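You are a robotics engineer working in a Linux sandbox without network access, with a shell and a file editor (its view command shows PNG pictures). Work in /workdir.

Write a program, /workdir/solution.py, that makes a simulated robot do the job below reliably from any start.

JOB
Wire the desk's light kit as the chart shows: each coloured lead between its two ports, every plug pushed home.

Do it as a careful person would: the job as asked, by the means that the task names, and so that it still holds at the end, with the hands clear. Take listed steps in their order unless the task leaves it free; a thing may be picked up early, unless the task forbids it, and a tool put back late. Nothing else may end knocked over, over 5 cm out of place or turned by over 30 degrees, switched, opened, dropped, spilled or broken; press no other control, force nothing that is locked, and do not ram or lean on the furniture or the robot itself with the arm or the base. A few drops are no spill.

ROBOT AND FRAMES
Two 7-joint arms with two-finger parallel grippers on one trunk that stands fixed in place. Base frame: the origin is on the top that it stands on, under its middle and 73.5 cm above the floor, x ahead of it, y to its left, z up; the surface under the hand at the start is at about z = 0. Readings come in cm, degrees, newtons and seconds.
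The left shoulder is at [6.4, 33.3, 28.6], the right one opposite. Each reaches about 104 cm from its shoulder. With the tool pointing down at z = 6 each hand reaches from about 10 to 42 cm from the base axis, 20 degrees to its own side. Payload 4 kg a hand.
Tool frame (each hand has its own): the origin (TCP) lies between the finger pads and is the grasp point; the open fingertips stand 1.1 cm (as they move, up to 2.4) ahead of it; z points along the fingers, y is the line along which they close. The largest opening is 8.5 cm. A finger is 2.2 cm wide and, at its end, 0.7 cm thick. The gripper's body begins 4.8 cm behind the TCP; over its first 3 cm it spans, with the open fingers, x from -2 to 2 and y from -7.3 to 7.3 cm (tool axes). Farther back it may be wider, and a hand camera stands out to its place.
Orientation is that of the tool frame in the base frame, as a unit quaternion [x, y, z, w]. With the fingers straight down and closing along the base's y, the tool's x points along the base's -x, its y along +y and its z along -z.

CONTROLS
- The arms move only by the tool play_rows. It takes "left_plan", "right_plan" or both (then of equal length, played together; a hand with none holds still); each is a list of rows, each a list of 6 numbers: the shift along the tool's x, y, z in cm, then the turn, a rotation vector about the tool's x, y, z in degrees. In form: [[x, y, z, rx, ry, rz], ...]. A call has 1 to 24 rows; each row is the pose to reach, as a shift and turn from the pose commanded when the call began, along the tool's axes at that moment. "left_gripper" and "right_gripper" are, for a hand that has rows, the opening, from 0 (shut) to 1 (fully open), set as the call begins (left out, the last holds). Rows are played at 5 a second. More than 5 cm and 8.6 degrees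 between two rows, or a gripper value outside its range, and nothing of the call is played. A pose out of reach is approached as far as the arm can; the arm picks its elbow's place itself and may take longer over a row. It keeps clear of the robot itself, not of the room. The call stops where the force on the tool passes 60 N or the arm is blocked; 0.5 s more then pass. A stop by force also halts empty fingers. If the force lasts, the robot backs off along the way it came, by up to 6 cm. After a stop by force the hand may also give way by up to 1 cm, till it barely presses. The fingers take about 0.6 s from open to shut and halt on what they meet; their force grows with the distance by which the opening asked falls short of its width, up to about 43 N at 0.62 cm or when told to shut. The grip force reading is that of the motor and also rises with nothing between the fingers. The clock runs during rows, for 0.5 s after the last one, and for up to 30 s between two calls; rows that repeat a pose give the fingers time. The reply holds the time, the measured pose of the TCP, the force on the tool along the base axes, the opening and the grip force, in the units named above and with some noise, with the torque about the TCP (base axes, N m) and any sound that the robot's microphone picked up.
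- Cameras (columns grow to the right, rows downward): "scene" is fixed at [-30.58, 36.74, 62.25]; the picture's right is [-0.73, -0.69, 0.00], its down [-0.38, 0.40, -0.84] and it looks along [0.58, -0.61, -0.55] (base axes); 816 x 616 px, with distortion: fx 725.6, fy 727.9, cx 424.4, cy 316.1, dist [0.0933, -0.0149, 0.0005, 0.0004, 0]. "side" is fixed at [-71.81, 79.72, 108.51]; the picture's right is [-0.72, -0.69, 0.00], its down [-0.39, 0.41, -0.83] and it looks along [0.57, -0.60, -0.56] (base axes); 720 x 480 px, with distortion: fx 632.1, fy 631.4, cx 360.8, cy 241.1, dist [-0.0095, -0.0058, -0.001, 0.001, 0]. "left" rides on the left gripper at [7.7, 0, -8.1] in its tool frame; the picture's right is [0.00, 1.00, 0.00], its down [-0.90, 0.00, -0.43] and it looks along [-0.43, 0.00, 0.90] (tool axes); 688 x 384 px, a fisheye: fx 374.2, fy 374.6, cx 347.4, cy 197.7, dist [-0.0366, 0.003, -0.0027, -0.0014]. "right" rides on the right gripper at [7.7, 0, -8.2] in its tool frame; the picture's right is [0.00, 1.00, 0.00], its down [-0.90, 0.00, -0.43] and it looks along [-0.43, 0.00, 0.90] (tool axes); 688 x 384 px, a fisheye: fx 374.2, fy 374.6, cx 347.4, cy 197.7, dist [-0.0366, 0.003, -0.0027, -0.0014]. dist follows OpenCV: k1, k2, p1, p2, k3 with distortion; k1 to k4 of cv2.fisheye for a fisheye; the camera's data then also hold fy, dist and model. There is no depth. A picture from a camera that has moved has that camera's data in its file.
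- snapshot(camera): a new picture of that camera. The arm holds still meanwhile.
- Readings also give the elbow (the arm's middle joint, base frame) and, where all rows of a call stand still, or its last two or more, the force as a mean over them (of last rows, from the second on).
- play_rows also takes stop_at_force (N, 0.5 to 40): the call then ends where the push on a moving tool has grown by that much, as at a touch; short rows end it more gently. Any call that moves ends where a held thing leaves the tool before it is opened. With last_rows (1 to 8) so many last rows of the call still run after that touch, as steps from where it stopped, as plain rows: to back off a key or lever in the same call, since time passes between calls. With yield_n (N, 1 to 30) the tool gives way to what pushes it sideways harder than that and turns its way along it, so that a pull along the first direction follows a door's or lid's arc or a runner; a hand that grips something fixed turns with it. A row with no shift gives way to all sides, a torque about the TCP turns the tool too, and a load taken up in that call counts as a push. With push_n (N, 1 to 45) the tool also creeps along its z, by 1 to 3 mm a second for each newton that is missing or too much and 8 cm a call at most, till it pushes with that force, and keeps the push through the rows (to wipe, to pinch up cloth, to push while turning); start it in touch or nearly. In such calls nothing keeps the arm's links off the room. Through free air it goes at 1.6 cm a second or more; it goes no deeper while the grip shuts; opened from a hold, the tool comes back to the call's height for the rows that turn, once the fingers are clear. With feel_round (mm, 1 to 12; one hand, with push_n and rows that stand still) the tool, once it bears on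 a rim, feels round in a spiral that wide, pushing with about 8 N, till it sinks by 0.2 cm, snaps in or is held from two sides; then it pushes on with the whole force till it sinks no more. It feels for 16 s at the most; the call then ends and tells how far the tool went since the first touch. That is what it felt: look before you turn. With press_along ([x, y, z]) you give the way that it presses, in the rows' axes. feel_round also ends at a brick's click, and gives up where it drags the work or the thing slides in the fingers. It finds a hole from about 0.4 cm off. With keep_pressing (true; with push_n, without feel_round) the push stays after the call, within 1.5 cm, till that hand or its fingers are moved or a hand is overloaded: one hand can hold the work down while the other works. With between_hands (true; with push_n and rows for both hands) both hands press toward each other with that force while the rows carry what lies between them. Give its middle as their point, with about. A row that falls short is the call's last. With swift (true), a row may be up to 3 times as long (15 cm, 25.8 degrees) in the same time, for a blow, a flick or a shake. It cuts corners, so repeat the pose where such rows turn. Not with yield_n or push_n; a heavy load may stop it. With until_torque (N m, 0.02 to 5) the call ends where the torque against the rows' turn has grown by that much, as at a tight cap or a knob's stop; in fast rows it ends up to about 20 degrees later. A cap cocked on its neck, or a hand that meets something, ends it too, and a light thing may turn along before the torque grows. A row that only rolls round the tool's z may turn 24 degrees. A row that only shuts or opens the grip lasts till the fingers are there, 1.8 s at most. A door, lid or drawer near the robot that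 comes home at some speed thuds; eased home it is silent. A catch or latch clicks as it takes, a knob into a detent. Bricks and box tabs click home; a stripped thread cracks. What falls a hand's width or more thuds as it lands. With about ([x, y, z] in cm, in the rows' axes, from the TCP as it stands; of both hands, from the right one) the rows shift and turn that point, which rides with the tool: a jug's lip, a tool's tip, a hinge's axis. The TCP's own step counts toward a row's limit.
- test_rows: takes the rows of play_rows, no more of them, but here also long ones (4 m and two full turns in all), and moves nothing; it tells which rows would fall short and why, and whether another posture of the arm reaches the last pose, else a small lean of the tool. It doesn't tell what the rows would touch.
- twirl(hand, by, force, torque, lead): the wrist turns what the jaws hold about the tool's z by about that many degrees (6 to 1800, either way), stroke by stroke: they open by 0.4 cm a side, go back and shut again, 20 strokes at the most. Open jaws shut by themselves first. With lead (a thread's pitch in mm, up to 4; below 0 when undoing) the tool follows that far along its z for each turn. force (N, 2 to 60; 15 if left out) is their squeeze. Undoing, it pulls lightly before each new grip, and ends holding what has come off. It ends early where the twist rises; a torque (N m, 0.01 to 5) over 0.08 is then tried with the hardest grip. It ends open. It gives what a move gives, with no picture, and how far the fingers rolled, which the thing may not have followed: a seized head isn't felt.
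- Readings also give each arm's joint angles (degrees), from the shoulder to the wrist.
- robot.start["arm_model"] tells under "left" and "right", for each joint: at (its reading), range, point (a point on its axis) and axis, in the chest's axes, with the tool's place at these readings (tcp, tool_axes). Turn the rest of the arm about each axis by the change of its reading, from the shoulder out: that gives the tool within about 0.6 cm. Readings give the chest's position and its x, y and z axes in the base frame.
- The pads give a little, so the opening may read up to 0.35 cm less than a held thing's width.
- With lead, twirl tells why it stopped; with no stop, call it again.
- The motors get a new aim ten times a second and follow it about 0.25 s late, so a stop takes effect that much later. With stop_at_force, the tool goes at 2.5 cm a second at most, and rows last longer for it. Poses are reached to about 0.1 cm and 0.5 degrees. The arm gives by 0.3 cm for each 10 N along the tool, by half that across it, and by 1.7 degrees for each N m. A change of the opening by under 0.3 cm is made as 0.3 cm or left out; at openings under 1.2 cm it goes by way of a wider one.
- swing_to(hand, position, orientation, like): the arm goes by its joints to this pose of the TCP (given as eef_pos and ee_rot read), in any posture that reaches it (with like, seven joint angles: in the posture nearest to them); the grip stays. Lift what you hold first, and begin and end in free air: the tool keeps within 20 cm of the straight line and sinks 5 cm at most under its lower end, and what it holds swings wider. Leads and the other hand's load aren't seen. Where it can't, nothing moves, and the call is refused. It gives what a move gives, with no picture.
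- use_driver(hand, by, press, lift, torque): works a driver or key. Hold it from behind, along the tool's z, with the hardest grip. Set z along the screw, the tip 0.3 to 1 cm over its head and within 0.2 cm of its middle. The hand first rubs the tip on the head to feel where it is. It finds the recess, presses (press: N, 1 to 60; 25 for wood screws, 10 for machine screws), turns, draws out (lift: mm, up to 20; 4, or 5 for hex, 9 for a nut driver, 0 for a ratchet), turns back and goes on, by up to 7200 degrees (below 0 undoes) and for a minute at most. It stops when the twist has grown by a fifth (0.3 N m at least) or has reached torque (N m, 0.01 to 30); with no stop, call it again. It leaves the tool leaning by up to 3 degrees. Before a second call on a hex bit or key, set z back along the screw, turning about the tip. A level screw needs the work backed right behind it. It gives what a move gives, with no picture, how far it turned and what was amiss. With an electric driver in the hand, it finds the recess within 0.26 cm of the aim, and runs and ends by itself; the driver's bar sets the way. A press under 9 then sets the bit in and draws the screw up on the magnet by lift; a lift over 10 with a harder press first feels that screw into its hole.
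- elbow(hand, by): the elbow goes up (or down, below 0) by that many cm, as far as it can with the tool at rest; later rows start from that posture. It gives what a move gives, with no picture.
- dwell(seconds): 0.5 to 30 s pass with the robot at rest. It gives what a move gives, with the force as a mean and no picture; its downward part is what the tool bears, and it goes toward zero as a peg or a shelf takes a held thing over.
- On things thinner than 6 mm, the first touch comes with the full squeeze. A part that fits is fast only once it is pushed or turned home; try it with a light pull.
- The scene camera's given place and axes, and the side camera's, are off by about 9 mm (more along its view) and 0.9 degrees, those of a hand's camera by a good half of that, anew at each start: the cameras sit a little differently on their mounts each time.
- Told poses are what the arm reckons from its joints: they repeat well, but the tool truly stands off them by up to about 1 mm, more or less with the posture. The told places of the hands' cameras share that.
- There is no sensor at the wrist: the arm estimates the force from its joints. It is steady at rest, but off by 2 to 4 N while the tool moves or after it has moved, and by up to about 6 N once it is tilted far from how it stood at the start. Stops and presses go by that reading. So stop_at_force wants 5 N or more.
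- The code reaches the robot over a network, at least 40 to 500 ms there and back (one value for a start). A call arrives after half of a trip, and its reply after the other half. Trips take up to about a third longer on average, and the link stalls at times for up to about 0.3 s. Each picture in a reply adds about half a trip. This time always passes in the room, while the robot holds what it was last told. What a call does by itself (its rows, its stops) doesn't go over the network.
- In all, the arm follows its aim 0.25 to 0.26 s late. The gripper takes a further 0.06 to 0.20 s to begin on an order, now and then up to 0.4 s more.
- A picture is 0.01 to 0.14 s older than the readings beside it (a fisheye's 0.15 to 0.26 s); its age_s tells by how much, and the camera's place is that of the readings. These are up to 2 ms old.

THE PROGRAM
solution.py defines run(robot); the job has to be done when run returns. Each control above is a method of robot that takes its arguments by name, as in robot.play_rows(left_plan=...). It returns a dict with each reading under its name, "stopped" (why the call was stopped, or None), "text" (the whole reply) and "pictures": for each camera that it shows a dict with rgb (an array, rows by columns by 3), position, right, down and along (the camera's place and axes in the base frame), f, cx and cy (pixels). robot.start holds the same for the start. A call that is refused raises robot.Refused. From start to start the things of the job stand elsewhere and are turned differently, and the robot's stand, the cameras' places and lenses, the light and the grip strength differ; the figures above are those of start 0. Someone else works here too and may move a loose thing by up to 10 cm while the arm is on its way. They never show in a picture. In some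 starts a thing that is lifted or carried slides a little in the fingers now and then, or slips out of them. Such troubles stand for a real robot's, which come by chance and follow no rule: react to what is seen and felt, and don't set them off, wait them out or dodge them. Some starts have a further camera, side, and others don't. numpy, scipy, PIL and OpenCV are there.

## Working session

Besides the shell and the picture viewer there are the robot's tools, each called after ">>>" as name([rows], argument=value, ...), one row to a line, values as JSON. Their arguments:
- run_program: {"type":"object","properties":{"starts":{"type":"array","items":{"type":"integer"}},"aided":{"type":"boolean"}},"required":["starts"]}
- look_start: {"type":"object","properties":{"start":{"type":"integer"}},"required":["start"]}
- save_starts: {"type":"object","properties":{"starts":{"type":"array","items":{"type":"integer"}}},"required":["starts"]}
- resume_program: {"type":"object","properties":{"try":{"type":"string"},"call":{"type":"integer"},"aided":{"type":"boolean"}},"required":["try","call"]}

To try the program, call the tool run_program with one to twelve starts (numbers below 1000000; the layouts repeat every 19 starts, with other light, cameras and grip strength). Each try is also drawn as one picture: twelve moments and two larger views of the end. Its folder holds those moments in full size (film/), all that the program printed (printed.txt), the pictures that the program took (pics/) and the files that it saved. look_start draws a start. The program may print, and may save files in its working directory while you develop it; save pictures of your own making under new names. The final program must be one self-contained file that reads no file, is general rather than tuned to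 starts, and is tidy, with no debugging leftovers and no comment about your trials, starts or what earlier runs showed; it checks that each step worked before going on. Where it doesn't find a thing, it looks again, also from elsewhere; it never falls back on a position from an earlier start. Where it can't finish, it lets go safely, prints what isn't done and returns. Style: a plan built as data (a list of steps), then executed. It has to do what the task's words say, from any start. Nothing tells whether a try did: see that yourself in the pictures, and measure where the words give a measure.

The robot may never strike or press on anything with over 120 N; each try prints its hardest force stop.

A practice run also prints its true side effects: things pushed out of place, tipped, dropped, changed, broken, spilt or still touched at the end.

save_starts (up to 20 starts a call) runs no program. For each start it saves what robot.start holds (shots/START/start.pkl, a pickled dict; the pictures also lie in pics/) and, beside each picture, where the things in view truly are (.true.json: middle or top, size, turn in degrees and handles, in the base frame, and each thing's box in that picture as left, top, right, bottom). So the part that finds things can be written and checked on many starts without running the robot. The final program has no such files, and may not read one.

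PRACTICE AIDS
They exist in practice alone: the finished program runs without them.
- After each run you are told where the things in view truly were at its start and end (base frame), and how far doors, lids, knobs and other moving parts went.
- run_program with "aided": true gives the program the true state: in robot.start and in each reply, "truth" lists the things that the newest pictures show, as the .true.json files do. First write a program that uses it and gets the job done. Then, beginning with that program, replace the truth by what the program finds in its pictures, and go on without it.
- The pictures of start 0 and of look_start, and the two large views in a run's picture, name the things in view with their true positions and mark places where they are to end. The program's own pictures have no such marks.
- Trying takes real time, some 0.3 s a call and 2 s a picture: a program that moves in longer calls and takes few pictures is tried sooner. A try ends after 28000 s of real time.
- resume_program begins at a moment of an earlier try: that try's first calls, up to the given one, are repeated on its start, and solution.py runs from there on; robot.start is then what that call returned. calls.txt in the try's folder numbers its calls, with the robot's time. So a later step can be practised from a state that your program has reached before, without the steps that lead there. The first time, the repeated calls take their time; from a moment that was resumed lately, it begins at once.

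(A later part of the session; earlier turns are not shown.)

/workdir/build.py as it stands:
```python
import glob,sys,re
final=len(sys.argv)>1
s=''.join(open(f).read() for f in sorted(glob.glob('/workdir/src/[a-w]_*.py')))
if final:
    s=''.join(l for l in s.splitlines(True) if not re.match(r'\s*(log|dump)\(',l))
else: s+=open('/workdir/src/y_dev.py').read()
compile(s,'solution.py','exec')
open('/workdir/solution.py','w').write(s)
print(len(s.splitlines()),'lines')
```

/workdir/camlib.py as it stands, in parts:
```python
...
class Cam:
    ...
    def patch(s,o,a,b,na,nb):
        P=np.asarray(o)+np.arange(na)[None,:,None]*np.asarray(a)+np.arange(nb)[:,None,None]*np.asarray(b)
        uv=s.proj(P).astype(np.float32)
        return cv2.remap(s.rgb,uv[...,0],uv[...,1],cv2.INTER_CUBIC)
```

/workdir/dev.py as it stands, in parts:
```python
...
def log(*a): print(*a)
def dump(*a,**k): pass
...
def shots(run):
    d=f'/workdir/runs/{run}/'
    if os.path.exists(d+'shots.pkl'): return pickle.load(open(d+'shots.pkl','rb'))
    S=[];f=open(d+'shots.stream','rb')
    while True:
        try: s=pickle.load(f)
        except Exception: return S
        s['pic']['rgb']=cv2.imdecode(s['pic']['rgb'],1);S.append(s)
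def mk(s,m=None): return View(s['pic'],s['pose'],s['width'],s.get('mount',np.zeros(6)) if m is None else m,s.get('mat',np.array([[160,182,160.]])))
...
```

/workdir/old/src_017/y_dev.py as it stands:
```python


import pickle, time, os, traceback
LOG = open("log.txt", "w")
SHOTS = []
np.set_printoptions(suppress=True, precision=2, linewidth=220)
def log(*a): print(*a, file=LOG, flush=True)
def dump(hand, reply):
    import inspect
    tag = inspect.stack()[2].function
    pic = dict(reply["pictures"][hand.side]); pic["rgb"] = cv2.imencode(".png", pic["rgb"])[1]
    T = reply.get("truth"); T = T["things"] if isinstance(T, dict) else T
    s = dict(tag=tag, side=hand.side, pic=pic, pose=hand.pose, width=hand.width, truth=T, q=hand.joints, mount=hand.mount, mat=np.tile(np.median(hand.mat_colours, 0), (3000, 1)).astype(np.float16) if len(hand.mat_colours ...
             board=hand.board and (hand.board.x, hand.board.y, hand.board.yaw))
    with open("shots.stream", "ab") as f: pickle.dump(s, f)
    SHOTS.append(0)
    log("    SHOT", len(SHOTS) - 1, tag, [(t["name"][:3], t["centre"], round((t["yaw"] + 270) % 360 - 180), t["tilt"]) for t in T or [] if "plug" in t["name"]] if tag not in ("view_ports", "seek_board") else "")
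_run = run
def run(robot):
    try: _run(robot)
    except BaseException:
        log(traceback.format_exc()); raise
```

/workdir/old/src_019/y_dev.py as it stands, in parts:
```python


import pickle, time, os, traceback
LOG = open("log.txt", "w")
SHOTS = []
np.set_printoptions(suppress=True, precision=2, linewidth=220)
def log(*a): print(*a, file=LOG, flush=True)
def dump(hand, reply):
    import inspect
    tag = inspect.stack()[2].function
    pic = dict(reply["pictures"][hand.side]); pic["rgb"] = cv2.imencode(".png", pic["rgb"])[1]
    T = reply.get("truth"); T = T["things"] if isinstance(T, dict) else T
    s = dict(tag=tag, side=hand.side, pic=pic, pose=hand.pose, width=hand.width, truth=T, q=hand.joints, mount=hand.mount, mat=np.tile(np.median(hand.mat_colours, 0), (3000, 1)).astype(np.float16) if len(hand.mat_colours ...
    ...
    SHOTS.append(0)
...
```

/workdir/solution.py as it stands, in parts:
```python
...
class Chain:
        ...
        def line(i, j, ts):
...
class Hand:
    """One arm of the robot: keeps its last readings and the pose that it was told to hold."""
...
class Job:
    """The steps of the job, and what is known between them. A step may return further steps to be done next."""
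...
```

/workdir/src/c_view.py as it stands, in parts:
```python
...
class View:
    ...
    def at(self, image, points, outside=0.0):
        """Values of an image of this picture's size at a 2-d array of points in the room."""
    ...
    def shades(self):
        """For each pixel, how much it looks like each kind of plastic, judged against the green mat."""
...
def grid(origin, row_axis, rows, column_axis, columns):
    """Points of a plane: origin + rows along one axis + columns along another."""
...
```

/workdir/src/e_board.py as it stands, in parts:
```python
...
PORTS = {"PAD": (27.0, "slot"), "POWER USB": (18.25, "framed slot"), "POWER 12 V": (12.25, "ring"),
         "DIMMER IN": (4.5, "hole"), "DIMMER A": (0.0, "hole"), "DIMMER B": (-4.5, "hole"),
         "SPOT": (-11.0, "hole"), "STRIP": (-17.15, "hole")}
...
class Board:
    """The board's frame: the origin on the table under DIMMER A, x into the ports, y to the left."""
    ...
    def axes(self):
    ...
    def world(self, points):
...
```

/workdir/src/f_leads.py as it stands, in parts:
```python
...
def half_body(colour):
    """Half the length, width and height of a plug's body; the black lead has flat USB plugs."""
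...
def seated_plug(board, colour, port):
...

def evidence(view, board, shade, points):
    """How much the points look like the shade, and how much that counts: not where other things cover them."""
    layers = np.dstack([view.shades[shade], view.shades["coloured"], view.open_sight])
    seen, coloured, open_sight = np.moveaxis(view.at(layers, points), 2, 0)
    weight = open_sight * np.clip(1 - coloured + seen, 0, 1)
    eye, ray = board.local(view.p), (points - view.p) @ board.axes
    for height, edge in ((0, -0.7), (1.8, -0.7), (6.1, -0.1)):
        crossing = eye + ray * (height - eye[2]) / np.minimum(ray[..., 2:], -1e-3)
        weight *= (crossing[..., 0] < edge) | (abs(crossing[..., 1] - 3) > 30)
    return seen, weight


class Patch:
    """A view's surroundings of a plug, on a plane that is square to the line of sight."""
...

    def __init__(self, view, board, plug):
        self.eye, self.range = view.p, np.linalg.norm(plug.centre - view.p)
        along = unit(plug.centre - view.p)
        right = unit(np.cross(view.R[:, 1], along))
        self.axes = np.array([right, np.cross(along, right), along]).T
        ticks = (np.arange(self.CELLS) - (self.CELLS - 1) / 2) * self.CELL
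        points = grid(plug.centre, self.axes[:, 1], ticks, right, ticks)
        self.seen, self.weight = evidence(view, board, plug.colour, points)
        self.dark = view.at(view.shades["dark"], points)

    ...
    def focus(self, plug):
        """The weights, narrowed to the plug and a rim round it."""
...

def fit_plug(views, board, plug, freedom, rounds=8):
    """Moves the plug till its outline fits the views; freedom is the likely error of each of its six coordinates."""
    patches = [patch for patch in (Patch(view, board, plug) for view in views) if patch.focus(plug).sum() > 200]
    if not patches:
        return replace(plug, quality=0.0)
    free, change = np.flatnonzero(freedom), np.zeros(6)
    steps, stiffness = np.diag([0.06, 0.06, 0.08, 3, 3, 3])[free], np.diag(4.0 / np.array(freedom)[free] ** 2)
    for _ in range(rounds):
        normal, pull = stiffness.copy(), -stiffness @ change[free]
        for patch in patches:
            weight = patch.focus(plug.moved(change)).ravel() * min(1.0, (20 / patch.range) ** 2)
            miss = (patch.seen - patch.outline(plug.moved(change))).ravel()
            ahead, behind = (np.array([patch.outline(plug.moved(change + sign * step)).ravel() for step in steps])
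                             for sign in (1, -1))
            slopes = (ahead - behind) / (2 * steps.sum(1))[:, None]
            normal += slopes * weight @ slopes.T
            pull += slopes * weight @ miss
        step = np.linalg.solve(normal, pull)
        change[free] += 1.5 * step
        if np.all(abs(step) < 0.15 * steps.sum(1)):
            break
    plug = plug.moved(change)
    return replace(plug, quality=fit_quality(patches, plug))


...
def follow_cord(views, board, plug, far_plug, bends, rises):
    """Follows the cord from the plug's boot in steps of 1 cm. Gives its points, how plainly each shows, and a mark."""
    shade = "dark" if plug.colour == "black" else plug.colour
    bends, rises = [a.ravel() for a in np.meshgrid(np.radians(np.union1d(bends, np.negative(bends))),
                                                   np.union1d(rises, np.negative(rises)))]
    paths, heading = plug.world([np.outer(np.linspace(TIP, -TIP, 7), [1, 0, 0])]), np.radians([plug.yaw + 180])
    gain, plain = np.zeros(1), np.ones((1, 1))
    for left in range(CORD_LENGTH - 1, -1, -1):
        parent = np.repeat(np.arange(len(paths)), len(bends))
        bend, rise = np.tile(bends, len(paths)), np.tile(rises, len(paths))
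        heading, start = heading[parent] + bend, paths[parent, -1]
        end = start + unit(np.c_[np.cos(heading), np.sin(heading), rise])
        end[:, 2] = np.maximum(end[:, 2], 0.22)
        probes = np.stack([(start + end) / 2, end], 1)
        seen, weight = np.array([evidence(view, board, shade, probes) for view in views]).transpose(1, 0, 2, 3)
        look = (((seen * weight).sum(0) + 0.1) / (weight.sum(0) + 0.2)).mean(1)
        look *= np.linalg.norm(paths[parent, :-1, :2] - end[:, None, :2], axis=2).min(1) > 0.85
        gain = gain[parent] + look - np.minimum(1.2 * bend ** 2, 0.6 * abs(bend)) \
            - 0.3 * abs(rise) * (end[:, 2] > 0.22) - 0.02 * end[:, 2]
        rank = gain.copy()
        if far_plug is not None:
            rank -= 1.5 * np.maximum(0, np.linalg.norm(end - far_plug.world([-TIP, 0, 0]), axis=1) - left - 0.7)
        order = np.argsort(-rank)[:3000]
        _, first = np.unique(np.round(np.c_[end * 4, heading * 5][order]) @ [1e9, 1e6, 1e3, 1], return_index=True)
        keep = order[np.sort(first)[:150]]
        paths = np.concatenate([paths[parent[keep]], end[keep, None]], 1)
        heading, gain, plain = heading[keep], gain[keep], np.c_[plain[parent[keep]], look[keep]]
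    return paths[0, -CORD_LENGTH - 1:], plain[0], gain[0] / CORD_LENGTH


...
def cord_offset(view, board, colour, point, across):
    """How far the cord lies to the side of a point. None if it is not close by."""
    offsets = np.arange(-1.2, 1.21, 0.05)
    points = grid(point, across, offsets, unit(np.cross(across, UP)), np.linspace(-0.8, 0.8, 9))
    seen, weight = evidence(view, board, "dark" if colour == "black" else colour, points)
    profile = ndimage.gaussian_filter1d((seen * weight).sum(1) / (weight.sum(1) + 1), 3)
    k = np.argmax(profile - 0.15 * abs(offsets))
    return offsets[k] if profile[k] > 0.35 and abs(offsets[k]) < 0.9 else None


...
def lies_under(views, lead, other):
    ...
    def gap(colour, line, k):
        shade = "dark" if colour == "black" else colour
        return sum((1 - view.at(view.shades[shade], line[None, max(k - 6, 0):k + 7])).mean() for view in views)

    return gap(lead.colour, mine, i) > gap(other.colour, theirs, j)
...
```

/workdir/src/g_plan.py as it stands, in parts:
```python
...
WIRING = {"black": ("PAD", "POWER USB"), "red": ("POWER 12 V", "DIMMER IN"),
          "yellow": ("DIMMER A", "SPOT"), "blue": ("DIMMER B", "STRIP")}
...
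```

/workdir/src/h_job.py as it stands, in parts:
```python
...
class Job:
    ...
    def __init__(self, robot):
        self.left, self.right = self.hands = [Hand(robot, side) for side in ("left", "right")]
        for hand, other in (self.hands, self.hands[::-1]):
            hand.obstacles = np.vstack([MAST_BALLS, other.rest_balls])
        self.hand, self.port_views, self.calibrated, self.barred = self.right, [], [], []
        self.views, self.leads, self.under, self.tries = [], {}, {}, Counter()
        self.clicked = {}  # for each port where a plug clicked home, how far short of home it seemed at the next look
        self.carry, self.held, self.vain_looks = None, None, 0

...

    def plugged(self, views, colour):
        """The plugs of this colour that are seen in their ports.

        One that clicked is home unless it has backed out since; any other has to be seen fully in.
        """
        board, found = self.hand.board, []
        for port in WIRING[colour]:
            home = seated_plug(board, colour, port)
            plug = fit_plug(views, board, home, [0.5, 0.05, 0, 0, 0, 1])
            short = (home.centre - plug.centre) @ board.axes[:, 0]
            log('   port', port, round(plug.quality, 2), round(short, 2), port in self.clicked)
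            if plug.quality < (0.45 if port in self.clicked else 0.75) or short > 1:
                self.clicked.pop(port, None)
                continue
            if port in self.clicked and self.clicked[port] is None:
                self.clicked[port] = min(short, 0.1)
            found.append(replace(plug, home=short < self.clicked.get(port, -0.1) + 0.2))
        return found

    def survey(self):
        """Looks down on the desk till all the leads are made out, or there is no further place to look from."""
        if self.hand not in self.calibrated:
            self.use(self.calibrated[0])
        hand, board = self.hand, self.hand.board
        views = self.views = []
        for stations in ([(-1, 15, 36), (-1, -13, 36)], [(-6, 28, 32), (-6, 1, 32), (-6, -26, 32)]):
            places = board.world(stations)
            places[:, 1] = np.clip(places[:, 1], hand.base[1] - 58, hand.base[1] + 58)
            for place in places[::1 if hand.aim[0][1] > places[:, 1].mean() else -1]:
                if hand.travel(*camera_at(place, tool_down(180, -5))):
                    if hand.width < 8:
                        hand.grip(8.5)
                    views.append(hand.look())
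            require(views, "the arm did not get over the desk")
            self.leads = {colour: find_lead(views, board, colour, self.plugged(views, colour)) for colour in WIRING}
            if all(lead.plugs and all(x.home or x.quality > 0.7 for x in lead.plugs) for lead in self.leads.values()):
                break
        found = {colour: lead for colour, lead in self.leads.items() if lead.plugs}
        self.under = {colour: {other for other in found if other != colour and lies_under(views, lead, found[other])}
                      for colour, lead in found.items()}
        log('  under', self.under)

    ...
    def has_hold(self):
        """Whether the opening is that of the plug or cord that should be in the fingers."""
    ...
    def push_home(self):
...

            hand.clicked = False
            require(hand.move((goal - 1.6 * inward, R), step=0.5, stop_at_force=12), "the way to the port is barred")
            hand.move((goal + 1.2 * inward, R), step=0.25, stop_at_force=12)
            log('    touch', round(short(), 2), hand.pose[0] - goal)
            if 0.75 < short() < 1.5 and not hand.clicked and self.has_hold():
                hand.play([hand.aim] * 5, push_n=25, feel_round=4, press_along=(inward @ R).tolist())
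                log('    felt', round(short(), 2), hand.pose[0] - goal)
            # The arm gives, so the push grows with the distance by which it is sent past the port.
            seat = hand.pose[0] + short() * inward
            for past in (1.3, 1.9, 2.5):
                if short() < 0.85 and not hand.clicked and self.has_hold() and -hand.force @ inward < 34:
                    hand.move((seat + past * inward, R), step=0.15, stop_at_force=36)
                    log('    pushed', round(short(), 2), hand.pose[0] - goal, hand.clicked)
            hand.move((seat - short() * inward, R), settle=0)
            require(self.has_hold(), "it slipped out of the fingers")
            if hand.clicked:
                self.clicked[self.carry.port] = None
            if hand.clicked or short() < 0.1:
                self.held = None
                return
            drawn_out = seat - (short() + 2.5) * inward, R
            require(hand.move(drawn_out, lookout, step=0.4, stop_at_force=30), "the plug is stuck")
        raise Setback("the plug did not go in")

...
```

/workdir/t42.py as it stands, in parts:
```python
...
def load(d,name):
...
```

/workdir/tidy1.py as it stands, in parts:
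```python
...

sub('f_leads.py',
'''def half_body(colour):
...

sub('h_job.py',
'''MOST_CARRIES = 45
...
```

```bash
cd /workdir; cat > t45.py <<'E'
import glob,re,collections,numpy as np
np.set_printoptions(suppress=True,linewidth=200)
D=collections.defaultdict(list)
for p in sorted(glob.glob('runs/0[12]*/log.txt')):
    if p<'runs/016':continue
    for m in re.finditer(r'port ([A-Z0-9 ]+?) (-?\d+\.\d+) (\S+) True',open(p).read()): D[m[1]].append((float(m[2]),float(m[3])))
for k,v in D.items():
    v=np.array(v);print(k.ljust(11),len(v),'short',np.percentile(v[:,1],[0,1,10,50,90,99,100]).round(2),'q',np.percentile(v[:,0],[0,1,10,50]).round(2))
E
python t45.py
cat > t46.py <<'E'
# collects the survey views with the ports that had clicked, as small files
from dev import *
import re
out=[]
for p in sorted(glob.glob('runs/0[12]*/log.txt')):
    if p<'runs/016' or '020_' in p or '018_' in p:continue
    run=p[5:-8];txt=open(p).read();groups=[]
    for m in re.finditer(r'((?:    SHOT \d+ survey.*\n(?:      .*\n)*)+)((?:   (?:port|cand).*\n)+)',txt):
        idx=list(map(int,re.findall(r'SHOT (\d+)',m[1])));ports=re.findall(r'port ([A-Z0-9 ]+?) -?\d+\.\d+ \S+ True',m[2])
        if ports and len(idx)==2: groups.append((idx,ports))
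    S=[];f=open(f'runs/{run}/shots.stream','rb')
    while True:
        try:S.append(pickle.load(f))
        except EOFError:break
    for idx,ports in groups[::-1][:7:2]: out.append((run,idx,ports,[S[k] for k in idx]))
pickle.dump(out,open('seated.pkl','wb'));print(len(out))
E
python t46.py
```

```text
DIMMER A    457 short [-2.25 -0.08 -0.04  0.02  0.08  0.13  0.15] q [0.07 0.92 0.95 0.96]
DIMMER IN   426 short [-0.17 -0.16 -0.11 -0.07 -0.02  0.06  0.08] q [0.88 0.95 0.97 0.99]
POWER USB   499 short [-0.68 -0.37 -0.31 -0.23 -0.17 -0.11 -0.06] q [0.38 0.81 0.84 0.88]
PAD         571 short [-0.52 -0.49 -0.43 -0.35 -0.27 -0.21 -0.09] q [0.69 0.7  0.74 0.79]
SPOT        510 short [-0.59 -0.07 -0.03  0.04  0.09  0.17  0.61] q [0.26 0.9  0.93 0.96]
DIMMER B    704 short [-0.15 -0.14 -0.1  -0.05  0.    0.04  0.07] q [0.85 0.92 0.96 0.98]
STRIP       725 short [-0.18 -0.16 -0.12 -0.07 -0.01  0.04  0.22] q [0.73 0.91 0.95 0.98]
POWER 12 V  489 short [-0.15 -0.13 -0.1  -0.04  0.12  0.2   0.26] q [0.68 0.72 0.75 0.98]
192
```

```bash
cd /workdir; cat > t47.py <<'E'
from dev import *
import collections
COL={p:c for c,ps in WIRING.items() for p in ps}
def edge(view,board,colour,port,mode):
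    home=seated_plug(board,colour,port);half=half_body(colour)
    xs=np.arange(-1.0,0.61,0.04)
    pts=grid(home.world([-half[0],0,half[2]-0.28]),home.axes[:,0],xs,home.axes[:,1],np.arange(-1.5,1.51,0.06))
    rgb=view.at(view.rgb,pts)
    body=np.median(rgb[-5:,20:31].reshape(-1,3),0)
    if mode==0:
        mat=np.median(np.r_[rgb[:,:4],rgb[:,-4:]].reshape(-1,3),0)
        a=np.clip((rgb-mat)@(body-mat)/((body-mat)@(body-mat)),0,1).sum(1)
    else:
        a=np.clip(1-np.linalg.norm(rgb-body,axis=2)/np.linalg.norm(np.median(view.mat_colours,0)-body),0,1).sum(1)
    g=ndimage.gaussian_filter1d(a,2.5,order=1,mode='nearest');k=int(np.clip(np.argmax(g),1,len(g)-2))
    return -(xs[k]+0.04*0.5*(g[k-1]-g[k+1])/min(g[k-1]-2*g[k]+g[k+1],-1e-9))
R=[]
for run,idx,ports,S in pickle.load(open('seated.pkl','rb')):
    for s in S: s['pic']['rgb']=cv2.imdecode(s['pic']['rgb'],1)
    V=[mk(s) for s in S];b=Board(*S[-1]['board'])
    Vd=[mk(s) for s in S]
    for v,w in zip(V,Vd): w.__dict__['shades']=dict(v.shades,black=v.shades['dark'])
    for port in ports:
        c=COL[port];home=seated_plug(b,c,port);v=min(V,key=lambda v:np.linalg.norm(v.p-home.centre))
        f=fit_plug(Vd,b,home,[0.5,0.05,0,0,0,1])
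        R.append((run,idx[0],port,(home.centre-f.centre)@b.axes[:,0],f.quality,edge(v,b,c,port,0),edge(v,b,c,port,1)))
pickle.dump(R,open('seated_r.pkl','wb'))
for port in PORTS:
    a=np.array([r[3:] for r in R if r[2]==port and not(r[0].endswith('357') and port=='PAD')])
    print(port.ljust(11),len(a),*[np.percentile(a[:,k],[0,5,50,95,100]).round(2) for k in (0,2,3)],a[:,1].min().round(2))
print([np.round(r[3:],2).tolist() for r in R if r[0].endswith('357') and r[2]=='PAD'])
E
time python t47.py
```

```text
PAD         125 [-0.15 -0.11 -0.04  0.03  0.08] [-0.21 -0.17 -0.08  0.02  0.07] [-0.13 -0.09 -0.02  0.07  0.12] 0.71
POWER USB   125 [-0.13 -0.12 -0.06  0.02  0.09] [-0.18 -0.12 -0.05  0.04  0.08] [-0.3  -0.2  -0.05  0.04  0.12] 0.71
POWER 12 V  113 [-0.15 -0.12 -0.06 -0.    0.04] [-0.27 -0.25 -0.17 -0.09 -0.05] [-0.31 -0.24 -0.16 -0.05 -0.01] 0.88
DIMMER IN   113 [-0.16 -0.14 -0.07 -0.02  0.04] [-0.3  -0.25 -0.15 -0.1  -0.06] [-0.33 -0.25 -0.15 -0.09 -0.05] 0.95
DIMMER A    129 [-0.09 -0.05  0.02  0.09  0.14] [-0.29 -0.24 -0.16 -0.08 -0.01] [-0.3  -0.26 -0.17 -0.08 -0.  ] 0.92
DIMMER B    161 [-0.14 -0.13 -0.05  0.    0.04] [-0.31 -0.25 -0.15 -0.06 -0.03] [-0.35 -0.28 -0.17 -0.07 -0.03] 0.86
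SPOT        133 [-0.07 -0.03  0.04  0.09  0.15] [-0.32 -0.24 -0.16 -0.09  0.01] [-0.34 -0.26 -0.19 -0.11 -0.  ] 0.91
STRIP       155 [-0.17 -0.14 -0.06 -0.01  0.07] [-0.3  -0.26 -0.17 -0.11 -0.  ] [-0.32 -0.3  -0.18 -0.09  0.01] 0.73
[[0.12, 0.91, 0.03, 0.09], [0.1, 0.94, 0.05, 0.09], [0.11, 0.91, 0.09, 0.15], [0.11, 0.88, 0.08, 0.11]]
real	0m49.347s
user	0m48.606s
sys	0m0.291s
```

```bash
cd /workdir; grep -E "port POWER 12 V 0\.[67][0-9]? .* True" runs/0[12]*/log.txt | awk -F/ '$2>"016"{print $2}' | uniq -c | tr '\n' ' ' | tr -s ' '; cat > t48.py <<'E'
import pickle,numpy as np,collections
np.set_printoptions(suppress=True,linewidth=200)
R=pickle.load(open('seated_r.pkl','rb'));G=collections.defaultdict(dict)
for r in R: G[r[0],r[1]][r[2]]=r[3]-0.09*(r[2] in('DIMMER A','SPOT'))
D=collections.defaultdict(list)
for k,g in G.items():
    if len(g)>=4:
        m=np.median(list(g.values()))
        for p,x in g.items():
            if k[0].endswith('357') and p=='PAD': print('357',round(x-m,2))
            else: D[p].append(x-m)
for p,v in D.items(): print(p.ljust(11),len(v),np.percentile(v,[0,5,50,95,100]).round(2),np.std(v).round(3))
E
python t48.py
```

```text
 61 018_start17 357 0.19
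357 0.17
357 0.18
357 0.18
PAD         120 [-0.05 -0.03  0.02  0.06  0.11] 0.027
POWER USB   120 [-0.06 -0.03  0.01  0.05  0.06] 0.025
POWER 12 V  106 [-0.04 -0.02 -0.    0.03  0.06] 0.017
DIMMER IN   105 [-0.06 -0.04 -0.01  0.01  0.03] 0.016
DIMMER A    120 [-0.05 -0.04 -0.02  0.05  0.09] 0.027
SPOT        131 [-0.04 -0.02  0.    0.04  0.1 ] 0.022
DIMMER B    143 [-0.04 -0.01  0.01  0.03  0.05] 0.013
STRIP       137 [-0.09 -0.04 -0.    0.03  0.06] 0.02
```

```bash
cd /workdir; cat > t49.py <<'E'
from dev import *
import re
COL={p:c for c,ps in WIRING.items() for p in ps}
R=[]
for p in sorted(glob.glob('runs/0[12]*/log.txt'))[int(sys.argv[1])::2]:
    if p<'runs/016' or '018_' in p:continue
    run=p[5:-8];txt=open(p).read();S=shots(run)
    for m in re.finditer(r'((?:    SHOT \d+ survey.*\n(?:      .*\n)*)+)((?:   (?:port|cand).*\n)+)',txt):
        idx=list(map(int,re.findall(r'SHOT (\d+)',m[1])));ports=[x for x in re.findall(r'port ([A-Z0-9 ]+?) (-?\d+\.\d+) (\S+) True',m[2]) if float(x[1])>0.45 and float(x[2])<1]
        if not ports: continue
        V=[mk(S[k]) for k in idx];b=Board(*S[idx[-1]]['board'])
        for port,q,short in ports:
            short,q=float(short),float(q)
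            if COL[port]=='black':
                for v in V: v.shades['black']=v.shades['dark']
                home=seated_plug(b,'black',port);f=fit_plug(V,b,home,[0.5,0.05,0,0,0,1]);short,q=(home.centre-f.centre)@b.axes[:,0],f.quality
            R.append((run,idx[0],port,short,q,len(idx)))
pickle.dump(R,open(f'seated_{sys.argv[1]}.pkl','wb'))
E
(python t49.py 0 &) ; python t49.py 1; sleep 20; cat > t50.py <<'E'
import pickle,numpy as np,collections
np.set_printoptions(suppress=True,linewidth=200)
R=pickle.load(open('seated_0.pkl','rb'))+pickle.load(open('seated_1.pkl','rb'));G=collections.defaultdict(dict)
for r in R: G[r[0],r[1]][r[2]]=r[3:]
W={"black": ("PAD", "POWER USB"), "red": ("POWER 12 V", "DIMMER IN"),"yellow": ("DIMMER A", "SPOT"), "blue": ("DIMMER B", "STRIP")}
for c,(a,b) in W.items():
    d=np.array([g[a][0]-g[b][0] for g in G.values() if a in g and b in g]);s=np.array([g[p][0] for g in G.values() for p in(a,b) if p in g])
    print(c,len(d),np.percentile(d,[0,1,50,99,100]).round(2),d.std().round(3),'abs',np.percentile(s,[0,1,50,99,100]).round(2))
    print('   pair',[(k[0][:3]+k[0][9:],k[1],round(float(g[a][0]-g[b][0]),2),len(g)) for k,g in G.items() if a in g and b in g and abs(g[a][0]-g[b][0])>0.105][:24])
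    print('   abs',[(k[0][:3]+k[0][9:],k[1],p,round(float(g[p][0]),2),round(float(g[p][1]),2)) for k,g in G.items() for p in(a,b) if p in g and g[p][0]>0.17][:14])
E
python t50.py
```

```text
black 258 [-0.09 -0.07  0.01  0.19  0.24] 0.05 abs [-0.15 -0.13 -0.04  0.1   0.17]
   pair [('021357', 24, 0.19, 2), ('021357', 28, 0.19, 3), ('021357', 32, 0.18, 4), ('021357', 36, 0.15, 5), ('021357', 39, 0.19, 5), ('021357', 43, 0.15, 6), ('021357', 47, 0.15, 7), ('021357', 50, 0.24, 7), ('021357', 54, 0.19, 8)]
   abs [('021357', 50, 'PAD', 0.17, 0.86)]
red 211 [-0.04 -0.04  0.01  0.06  0.07] 0.021 abs [-0.17 -0.15 -0.06  0.03  0.04]
   pair []
   abs []
yellow 230 [-0.1  -0.09 -0.03  0.09  0.11] 0.037 abs [-0.09 -0.07  0.03  0.14  0.17]
   pair [('016145', 43, 0.11, 6), ('016145', 51, 0.11, 8)]
   abs []
blue 412 [-0.07 -0.04  0.01  0.07  0.11] 0.023 abs [-0.17 -0.15 -0.05  0.05  0.08]
   pair [('016133', 54, 0.11, 8)]
   abs []
```

```bash
cd /workdir; cat > t51.py <<'E'
from dev import *
import re
R=[]
for p in sorted(glob.glob('runs/0[12]*/log.txt'))[int(sys.argv[1])::4]:
    if p<'runs/016' or '018_' in p:continue
    run=p[5:-8];txt=open(p).read();S=shots(run)
    for m in re.finditer(r'((?:    SHOT \d+ survey.*\n(?:      .*\n)*)+)((?:   (?:port|cand).*\n)+)',txt):
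        idx=list(map(int,re.findall(r'SHOT (\d+)',m[1])));ports=re.findall(r'port (PAD|POWER USB) (-?\d+\.\d+) (\S+) (False|True)',m[2])
        V=[mk(S[k]) for k in idx];b=Board(*S[idx[-1]]['board'])
        for v in V: v.shades['black']=v.shades['dark']
        for port,q,short,cl in ports:
            home=seated_plug(b,'black',port);f=fit_plug(V,b,home,[0.5,0.05,0,0,0,1])
            R.append((run,idx[0],port,cl,float(q),float(short),round(float(f.quality),2),round(float((home.centre-f.centre)@b.axes[:,0]),2)))
pickle.dump(R,open(f'empty_{sys.argv[1]}.pkl','wb'))
E
python t51.py 0 & python t51.py 1; wait; python - <<'E'
import pickle,numpy as np
R=sum([pickle.load(open(f'/workdir/empty_{k}.pkl','rb')) for k in (0,1)],[])
for cl in('False','True'):
    a=np.array([r[4:] for r in R if r[3]==cl]);print(cl,len(a),'black q',np.percentile(a[:,0],[0,1,50,90,99,100]).round(2),'dark q',np.percentile(a[:,2],[0,1,50,90,99,100]).round(2))
print(sorted([r for r in R if r[3]=='False'],key=lambda r:-r[6])[:8])
E
```

```text
False 445 black q [-0.12 -0.03  0.02  0.24  0.31  0.37] dark q [0.   0.   0.05 0.36 0.51 0.52]
True 285 black q [0.69 0.72 0.84 0.89 0.95 0.97] dark q [0.71 0.76 0.87 0.91 0.94 0.96]
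[('019_start277', 31, 'PAD', 'False', 0.27, -0.46, 0.52, 0.13), ('016_start243', 13, 'PAD', 'False', 0.35, 0.23, 0.52, 0.38), ('019_start277', 34, 'PAD', 'False', 0.27, -0.42, 0.51, 0.08), ('020_start11', 13, 'PAD', 'False', 0.32, -0.46, 0.51, 0.07), ('020_start11', 16, 'PAD', 'False', 0.34, -0.38, 0.51, 0.08), ('016_start224', 13, 'PAD', 'False', 0.37, 0.31, 0.5, 0.36), ('019_start277', 28, 'PAD', 'False', 0.27, -0.41, 0.5, 0.04), ('016_start163', 21, 'PAD', 'False', 0.29, -0.46, 0.49, -0.03)]
```

```bash
cd /workdir; cat > patchlib.py <<'E'
def sub(f,*pairs):
    p='/workdir/src/'+f; s=open(p).read()
    for a,b in zip(pairs[::2],pairs[1::2]):
        assert s.count(a)==1,(f,a,s.count(a))
        s=s.replace(a,b)
    open(p,'w').write(s)
E
cat > tidy2.py <<'E'
from patchlib import sub
sub('f_leads.py',
'''def evidence(view, board, shade, points):''','''def edge_shade(colour):
    """The shade in which cords and edges show best: thin or blurred black is dark rather than grey."""
    return "dark" if colour == "black" else colour


def evidence(view, board, shade, points):''',
'''    def __init__(self, view, board, plug):''','''    def __init__(self, view, board, plug, shade):''',
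'''evidence(view, board, plug.colour, points)''','''evidence(view, board, shade, points)''',
'''def fit_plug(views, board, plug, freedom, rounds=8):''','''def fit_plug(views, board, plug, freedom, rounds=8, shade=None):''',
'''    patches = [patch for patch in (Patch(view, board, plug) for view in views) if patch.focus(plug).sum() > 200]
''','''    patches = [Patch(view, board, plug, shade or plug.colour) for view in views]
    patches = [patch for patch in patches if patch.focus(plug).sum() > 200]
''',
'''    shade = "dark" if plug.colour == "black" else plug.colour
''','''    shade = edge_shade(plug.colour)
''',
'''evidence(view, board, "dark" if colour == "black" else colour, points)''','''evidence(view, board, edge_shade(colour), points)''',
'''        shade = "dark" if colour == "black" else colour
        return sum((1 - view.at(view.shades[shade], line[None, max(k - 6, 0):k + 7])).mean() for view in views)
''','''        stretch = line[None, max(k - 6, 0):k + 7]
        return sum((1 - view.at(view.shades[edge_shade(colour)], stretch)).mean() for view in views)
''')
s=open('/workdir/src/h_job.py').read()
old=s[s.index('    def plugged(self'):s.index('    def survey(self')]
sub('h_job.py',old,'''    def plugged(self, views, colour):
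        """The plugs of this colour that are seen in their ports, and whether each is home.

        One that was not heard to click has to be seen fully in. One that clicked once must not stand out farther than
        the other, which is the finer measure; if it was pushed in anew and clicked again, it need only look seated.
        """
        board, sliding, found = self.hand.board, [0.5, 0.05, 0, 0, 0, 1], {}
        for port in WIRING[colour]:
            home = seated_plug(board, colour, port)
            plug = fit_plug(views, board, home, sliding)
            short = (home.centre - fit_plug(views, board, home, sliding, shade=edge_shade(colour)).centre) @ home.axes[:, 0]
            log('   port', port, round(plug.quality, 2), round(short, 2), self.clicks[port] > 0)
            if plug.quality > (0.45 if self.clicks[port] else 0.75) and short < 1:
                found[replace(plug, centre=home.world([-short, 0, 0]))] = short
            else:
                self.clicks[port] = 0
        limits = 0.1, min(0.25, min(found.values(), default=0) + 0.14), 0.25
        return [replace(plug, home=short < limits[min(self.clicks[plug.port], 2)]) for plug, short in found.items()]

''',
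'''        self.views, self.leads, self.under, self.tries = [], {}, {}, Counter()
        self.clicked = {}  # for each port where a plug clicked home, how far short of home it seemed at the next look
''','''        self.views, self.leads, self.under, self.tries, self.clicks = [], {}, {}, Counter(), Counter()
''',
'''            # The arm gives, so the push grows with the distance by which it is sent past the port.
''','''            # The arm gives, so the push grows with the distance by which it is sent past the port. A stop by force
            # draws the hand back a little, so there is one firm push even if the plug has clicked already.
''',
'''                if short() < 0.85 and not hand.clicked and self.has_hold() and -hand.force @ inward < 34:
''','''                if short() < 0.85 and self.has_hold() and -hand.force @ inward < 34:
''',
'''                    log('    pushed', round(short(), 2), hand.pose[0] - goal, hand.clicked)
''','''                    log('    pushed', round(short(), 2), hand.pose[0] - goal, hand.clicked)
                if hand.clicked:
                    break
''',
'''            if hand.clicked:
                self.clicked[self.carry.port] = None
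''','''            self.clicks[self.carry.port] += hand.clicked
''')
sub('h_job.py','''            plug = fit_plug(views, board, home, sliding)
            short = (home.centre - fit_plug(views, board, home, sliding, shade=edge_shade(colour)).centre) @ home.axes[:, 0]
''','''            plug, edges = (fit_plug(views, board, home, sliding, shade=shade) for shade in (colour, edge_shade(colour)))
            short = (home.centre - edges.centre) @ board.axes[:, 0]
''',
'''found[replace(plug, centre=home.world([-short, 0, 0]))] = short''','''found[replace(plug, centre=edges.centre)] = short''')
E
python tidy2.py && python build.py final && python unused.py && awk 'length>120 {print FNR": "$0}' solution.py; python build.py; grep -n "clicked" src/*.py | cut -c1-150; cat faults.py | head -60
```

```text
1592 lines
def run
1635 lines
src/b_arm.py:127:        self.mount, self.mat_colours, self.board, self.clicked = np.zeros(6), np.zeros((0, 3)), None, False
src/b_arm.py:142:        self.clicked = self.clicked or "snap" in str(reply.get("heard"))
src/h_job.py:85:        One that was not heard to click has to be seen fully in. One that clicked once must not stand out farther than
src/h_job.py:86:        the other, which is the finer measure; if it was pushed in anew and clicked again, it need only look seated.
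src/h_job.py:224:            hand.clicked = False
src/h_job.py:228:            if 0.75 < short() < 1.5 and not hand.clicked and self.has_hold():
src/h_job.py:232:            # draws the hand back a little, so there is one firm push even if the plug has clicked already.
src/h_job.py:237:                    log('    pushed', round(short(), 2), hand.pose[0] - goal, hand.clicked)
src/h_job.py:238:                if hand.clicked:
src/h_job.py:242:            self.clicks[self.carry.port] += hand.clicked
src/h_job.py:243:            if hand.clicked or short() < 0.1:

import inspect
_rng = np.random.default_rng(int.from_bytes(os.urandom(4), 'little'))
_play, _pinch, _n = Hand.play, Job.pinch, [0]
def play(self, poses, grip=None, **options):
    names = [f.function for f in inspect.stack()[1:5]]
    if self.width > 1 and len(poses) > 3 and _n[0] < 4 and not self.clicked_now() and ('bring' in names or 'push_home' in names) and 'push_n' not in options and _rng.random() < 0.09:
        k = int(_rng.integers(1, len(poses)))
        if not _play(self, poses[:k], grip, **options): return False
        _n[0] += 1
        log('FAULT drop at', self.pose[0], names)
        _play(self, [self.aim] * 4, 3.6); _play(self, [self.aim] * 3, 0)
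        poses = poses[k:]
    return _play(self, poses, grip, **options)
Hand.clicked_now = lambda self: False
Hand.play = play
def pinch(self):
    _pinch(self)
    if self.carry.port and _rng.random() < 0.3:
        ch = np.array([_rng.uniform(-0.5, 0.5), 0, _rng.uniform(-0.2, 0.2), 0, _rng.uniform(-9, 9), 0])
        log('FAULT slide', ch)
        self.held = self.held.moved(ch)
Job.pinch = pinch
```

```bash
cd /workdir; cat > faults2.py <<'E'

_rng2 = np.random.default_rng(int.from_bytes(os.urandom(4), 'little'))
_move, _push, _done = Hand.move, Job.push_home, set()
def move(self, *corners, **options):
    if options.get('step') == 0.25 and _rng2.random() < 0.5:
        options['stop_at_force'] = float(_rng2.uniform(14, 18))
    return _move(self, *corners, **options)
Hand.move = move
def push_home(self):
    _push(self)
    port = self.carry.port
    if port not in _done and _rng2.random() < (0.6 if self.carry.plug.colour == 'black' else 0.3):
        hand, inward = self.hand, self.hand.board.axes[:, 0]
        p, R = hand.pose[0], hand.aim[1]
        want = _rng2.uniform(0.17, 0.35)
        for d in np.arange(0.25, 1.3, 0.08):
            _move(hand, (p - d * inward, R), step=0.1)
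            if (p - hand.pose[0]) @ inward > want: break
        _move(hand, (hand.pose[0], R))
        log('FAULT pull', port, round((p - hand.pose[0]) @ inward, 2))
    _done.add(port)
Job.push_home = push_home
E
python build.py; cat faults2.py >> solution.py
```

```text
1635 lines
```

>>> run_program(starts=[357,1,6,11,17], aided=true)

```text
start 357: the program ran to its end; ended at 939 s after 445 calls; force stops 0; side effects: none; picture: runs/022_start357/film.png
truly, at the start (base frame, cm): black lead middle [21.9, -3.8, 0.3]; black plug middle [25.0, 8.3, 0.6], turned -19.0 degrees; black plug middle [24.3, -16.0, 0.6], turned -164.0 degrees; red lead middle [8.2, -7.5, 0.3]; red plug middle [7.9, 5.0, 0.7], turned -3.0 degrees; red plug middle [13.9, -18.7, 0.7], turned -149.0 degrees; yellow lead middle [16.1, -35.8, 0.3]; yellow plug middle [18.9, -23.6, 0.7], turned -17.0 degrees; yellow plug middle [18.9, -48.0, 0.7], turned -163.0 degrees; blue lead middle [22.5, -36.9, 0.3]; blue plug middle [24.8, -24.6, 0.7], turned -15.0 degrees; blue plug middle [25.7, -49.0, 0.7], turned -161.0 degrees; amber bulb middle [36.5, -61.3, 4.7], turned -90.0 degrees; white bulb middle [28.5, -61.3, 4.7], turned -90.0 degrees; amber bulb middle [20.5, -61.3, 4.7], turned -90.0 degrees; end cap middle [37.5, -67.8, 1.4], turned -90.0 degrees
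truly, at the end (base frame, cm): black lead middle [18.9, 1.6, 2.8]; black plug middle [26.0, 6.0, 3.7], turned -90.0 degrees; black plug middle [26.0, -2.8, 3.6], turned -90.0 degrees; red lead middle [18.9, -12.9, 2.8]; red plug middle [26.0, -8.8, 3.7], turned -90.0 degrees; red plug middle [26.0, -16.5, 3.7], turned -90.0 degrees; yellow lead middle [19.1, -26.5, 2.9]; yellow plug middle [26.0, -21.0, 3.7], turned -90.0 degrees; yellow plug middle [26.0, -32.0, 3.6], turned -90.0 degrees; blue lead middle [19.4, -31.8, 2.5]; blue plug middle [26.0, -25.5, 3.7], turned -90.0 degrees; blue plug middle [26.0, -38.1, 3.6], turned -90.0 degrees; white bulb middle [28.5, -61.3, 4.7], turned -90.0 degrees; amber bulb middle [20.5, -61.3, 4.7], turned -90.0 degrees; amber bulb middle [36.5, -61.3, 4.7], turned -90.0 degrees; white bulb middle [12.5, -61.3, 4.7], turned -90.0 degrees
All four leads are wired as the chart shows, with every plug home.

start 1: the program ran to its end; ended at 894 s after 427 calls; force stops 0; side effects: none; picture: runs/022_start1/film.png
truly, at the start (base frame, cm): black lead middle [13.1, -7.1, 0.3]; black plug middle [14.0, 5.4, 0.6], turned -9.0 degrees; black plug middle [17.6, -18.7, 0.6], turned -154.0 degrees; red lead middle [15.7, 3.5, 0.3]; red plug middle [19.4, 15.6, 0.7], turned -22.0 degrees; red plug middle [17.2, -8.6, 0.7], turned -168.0 degrees; yellow lead middle [27.4, -17.6, 0.3]; yellow plug middle [30.0, -5.3, 0.7], turned -16.0 degrees; yellow plug middle [30.3, -29.7, 0.7], turned -162.0 degrees; blue lead middle [25.9, -26.1, 0.4]; blue plug middle [28.1, -13.8, 0.7], turned -13.0 degrees; blue plug middle [29.0, -38.2, 0.7], turned -161.0 degrees; amber bulb middle [41.5, -51.3, 4.7], turned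 -90.0 degrees; white bulb middle [33.5, -51.3, 4.7], turned -90.0 degrees; amber bulb middle [25.5, -51.3, 4.7], turned -90.0 degrees; end cap middle [42.5, -57.8, 1.4], turned -90.0 degrees
truly, at the end (base frame, cm): black lead middle [25.2, 9.1, 3.2]; black plug middle [31.0, 16.0, 3.7], turned -90.0 degrees; black plug middle [31.0, 7.2, 3.7], turned -89.0 degrees; red lead middle [24.6, -0.8, 2.8]; red plug middle [31.0, 1.3, 3.7], turned -93.0 degrees; red plug middle [31.0, -6.5, 3.7], turned -90.0 degrees; yellow lead middle [24.2, -16.0, 2.8]; yellow plug middle [31.0, -11.0, 3.7], turned -90.0 degrees; yellow plug middle [31.0, -22.0, 3.6], turned -90.0 degrees; blue lead middle [24.4, -21.7, 2.6]; blue plug middle [31.0, -15.5, 3.6], turned -90.0 degrees; blue plug middle [31.0, -28.1, 3.7], turned -90.0 degrees; amber bulb middle [25.5, -51.3, 4.7], turned -90.0 degrees; white bulb middle [33.5, -51.3, 4.7], turned -90.0 degrees; white bulb middle [17.5, -51.3, 4.7], turned -90.0 degrees; amber bulb middle [41.5, -51.3, 4.7], turned -90.0 degrees
All four leads are wired as the chart shows, with every plug home.

start 6: the program ran to its end; ended at 1020 s after 494 calls; force stops 0; side effects: none; picture: runs/022_start6/film.png
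truly, at the start (base frame, cm): black lead middle [27.8, 6.2, 0.3]; black plug middle [30.5, 18.4, 0.6], turned -17.0 degrees; black plug middle [30.6, -5.9, 0.6], turned -163.0 degrees; red lead middle [18.4, 9.3, 0.3]; red plug middle [21.3, 21.4, 0.7], turned -18.0 degrees; red plug middle [20.9, -3.0, 0.7], turned -164.0 degrees; yellow lead middle [15.3, -25.3, 0.3]; yellow plug middle [14.4, -12.9, 0.7], turned 0.0 degrees; yellow plug middle [21.5, -36.2, 0.7], turned -146.0 degrees; blue lead middle [25.9, -25.3, 0.3]; blue plug middle [29.5, -13.3, 0.7], turned -22.0 degrees; blue plug middle [27.7, -37.6, 0.7], turned -167.0 degrees; amber bulb middle [41.5, -51.3, 4.7], turned -90.0 degrees; white bulb middle [33.5, -51.3, 4.7], turned -90.0 degrees; end cap middle [42.5, -57.8, 1.4], turned -90.0 degrees; amber bulb middle [25.5, -51.3, 4.7], turned -90.0 degrees
truly, at the end (base frame, cm): black lead middle [23.9, 11.6, 3.0]; black plug middle [31.0, 16.0, 3.7], turned -90.0 degrees; black plug middle [31.0, 7.2, 3.7], turned -90.0 degrees; red lead middle [23.9, -2.6, 2.9]; red plug middle [31.0, 1.2, 3.7], turned -90.0 degrees; red plug middle [31.0, -6.5, 3.7], turned -90.0 degrees; yellow lead middle [24.1, -16.5, 2.9]; yellow plug middle [31.0, -11.0, 3.7], turned -90.0 degrees; yellow plug middle [31.0, -22.0, 3.7], turned -90.0 degrees; blue lead middle [24.4, -21.8, 2.7]; blue plug middle [31.0, -15.5, 3.7], turned -90.0 degrees; blue plug middle [31.0, -28.1, 3.7], turned -90.0 degrees; amber bulb middle [25.5, -51.3, 4.7], turned -90.0 degrees; white bulb middle [33.5, -51.3, 4.7], turned -90.0 degrees; white bulb middle [17.5, -51.3, 4.7], turned -90.0 degrees; amber bulb middle [41.5, -51.3, 4.7], turned -90.0 degrees
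All four leads are wired as the chart shows, with every plug home.

start 11: the program ran to its end; ended at 804 s after 401 calls; force stops 0; side effects: none; picture: runs/022_start11/film.png
truly, at the start (base frame, cm): black lead middle [26.9, -3.0, 0.3]; black plug middle [30.6, 8.9, 0.6], turned -21.0 degrees; black plug middle [28.8, -15.3, 0.6], turned -167.0 degrees; red lead middle [17.5, -3.7, 0.3]; red plug middle [19.8, 8.6, 0.7], turned -15.0 degrees; red plug middle [20.7, -15.8, 0.7], turned -161.0 degrees; yellow lead middle [17.2, -35.7, 0.3]; yellow plug middle [21.8, -24.2, 0.7], turned -24.0 degrees; yellow plug middle [17.9, -48.1, 0.7], turned -171.0 degrees; blue lead middle [18.1, -29.3, 0.5]; blue plug middle [13.9, -17.5, 0.7], turned 14.0 degrees; blue plug middle [26.9, -38.3, 0.7], turned -133.0 degrees; white bulb middle [33.5, -61.3, 4.7], turned -90.0 degrees; amber bulb middle [41.5, -61.3, 4.7], turned -90.0 degrees; amber bulb middle [25.5, -61.3, 4.7], turned -90.0 degrees; bulb holder middle [29.5, -61.3, 1.3], turned -90.0 degrees
truly, at the end (base frame, cm): black lead middle [23.9, 1.6, 3.0]; black plug middle [31.0, 6.0, 3.7], turned -90.0 degrees; black plug middle [31.0, -2.8, 3.7], turned -90.0 degrees; red lead middle [23.9, -12.6, 3.0]; red plug middle [31.0, -8.8, 3.7], turned -90.0 degrees; red plug middle [31.0, -16.5, 3.7], turned -90.0 degrees; yellow lead middle [24.2, -26.1, 3.1]; yellow plug middle [31.0, -21.0, 3.7], turned -90.0 degrees; yellow plug middle [31.0, -32.0, 3.7], turned -90.0 degrees; blue lead middle [24.4, -31.8, 2.7]; blue plug middle [31.0, -25.5, 3.7], turned -90.0 degrees; blue plug middle [31.0, -38.1, 3.7], turned -90.0 degrees; amber bulb middle [25.5, -61.3, 4.7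], turned -90.0 degrees; white bulb middle [33.5, -61.3, 4.7], turned -90.0 degrees; white bulb middle [17.5, -61.3, 4.7], turned -90.0 degrees; amber bulb middle [41.5, -61.3, 4.7], turned -90.0 degrees
All four leads are wired as the chart shows, with every plug home.

start 17: the program ran to its end; ended at 766 s after 412 calls; force stops 0; side effects: none; picture: runs/022_start17/film.png
truly, at the start (base frame, cm): black lead middle [26.3, 5.9, 0.3]; black plug middle [29.4, 18.0, 0.6], turned -16.0 degrees; black plug middle [29.0, -6.1, 0.6], turned -158.0 degrees; red lead middle [23.6, 10.8, 0.5]; red plug middle [22.0, 23.1, 0.7], turned 3.0 degrees; red plug middle [30.6, 0.4, 0.7], turned -142.0 degrees; yellow lead middle [13.1, -16.3, 0.3]; yellow plug middle [17.3, -4.5, 0.7], turned -24.0 degrees; yellow plug middle [14.4, -28.7, 0.7], turned -170.0 degrees; blue lead middle [23.4, -26.8, 0.3]; blue plug middle [26.4, -14.7, 0.7], turned -18.0 degrees; blue plug middle [25.9, -39.1, 0.7], turned -164.0 degrees; amber bulb middle [41.5, -51.3, 4.7], turned -90.0 degrees; white bulb middle [33.5, -51.3, 4.7], turned -90.0 degrees; amber bulb middle [25.5, -51.3, 4.7], turned -90.0 degrees; bulb holder middle [29.5, -51.3, 1.3], turned -90.0 degrees
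truly, at the end (base frame, cm): black lead middle [24.1, 12.5, 2.8]; black plug middle [31.0, 16.0, 3.7], turned -90.0 degrees; black plug middle [31.0, 7.2, 3.7], turned -90.0 degrees; red lead middle [23.9, -2.6, 2.8]; red plug middle [31.0, 1.2, 3.7], turned -90.0 degrees; red plug middle [31.0, -6.5, 3.7], turned -90.0 degrees; yellow lead middle [24.1, -16.5, 3.0]; yellow plug middle [31.0, -11.0, 3.7], turned -90.0 degrees; yellow plug middle [31.0, -22.0, 3.7], turned -90.0 degrees; blue lead middle [24.1, -21.9, 2.9]; blue plug middle [30.8, -15.5, 3.7], turned -89.0 degrees; blue plug middle [30.8, -28.1, 3.7], turned -90.0 degrees; amber bulb middle [25.5, -51.3, 4.7], turned -90.0 degrees; white bulb middle [33.5, -51.3, 4.7], turned -90.0 degrees; white bulb middle [17.5, -51.3, 4.7], turned -90.0 degrees; amber bulb middle [41.5, -51.3, 4.7], turned -90.0 degrees
bring: it slipped out of the fingers
All four leads are wired as the chart shows, with every plug home.
```

```bash
cd /workdir; python sm.py 022 | grep -v "SHIFT\|^    0" | cut -c1-110; grep "   port " runs/022_start17/log.txt | tail -8 | tr -s ' ' | tr '\n' ';'; echo; grep -B3 -A1 "SETBACK" runs/022_start17/log.txt | cut -c1-250
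```

```text
== 022_start1
 bla POWER USB l 18,-19,-64 R o3.1 |t-0.04 |p-0.06
 red POWER 12 V r 19,16,68 R o2.8 |t0.45 |p-0.04
 red DIMMER IN l 14,-8,-106 R o2.8 |t0.01 |p0.0
 blu DIMMER B l 18,-10,77 R o2.8 |t-0.02 |p-0.03
 port PAD 0.78 -0.03 True; port POWER USB 0.88 -0.01 True; port POWER 12 V 0.99 -0.03 True; port DIMMER IN 0.99 -0.03 True; port DIMMER A 0.97 0.04 True; port SPOT 0.97 0.07 True; port DIMMER B 0.99 0.17 True; port STRIP 0.98 0.18 True;
      play left 3 0 [25.29 12.01  2.45] [25.29 12.02  2.43] F [2.3, 0.9, 1.1] w 1.73 None  401.3
 step bring left 401
      play left 24 None [27.17 15.94  8.15] [25.52 12.37  8.22] F [0.8, -0.9, -0.7] w 0.0 None stopped in row 15 (left hand): the held thing left the tool; the commanded pose is now the measured one 404.7
SETBACK bring it slipped out of the fingers
 step put_back left 405Traceback (most recent call last):
  File "/workdir/sm.py", line 26, in <module>
    elif t.startswith('FAULT'): cur+=' **'+t[6:t.index(']')+1]
                                               ~~~~~~~^^^^^
ValueError: substring not found
```

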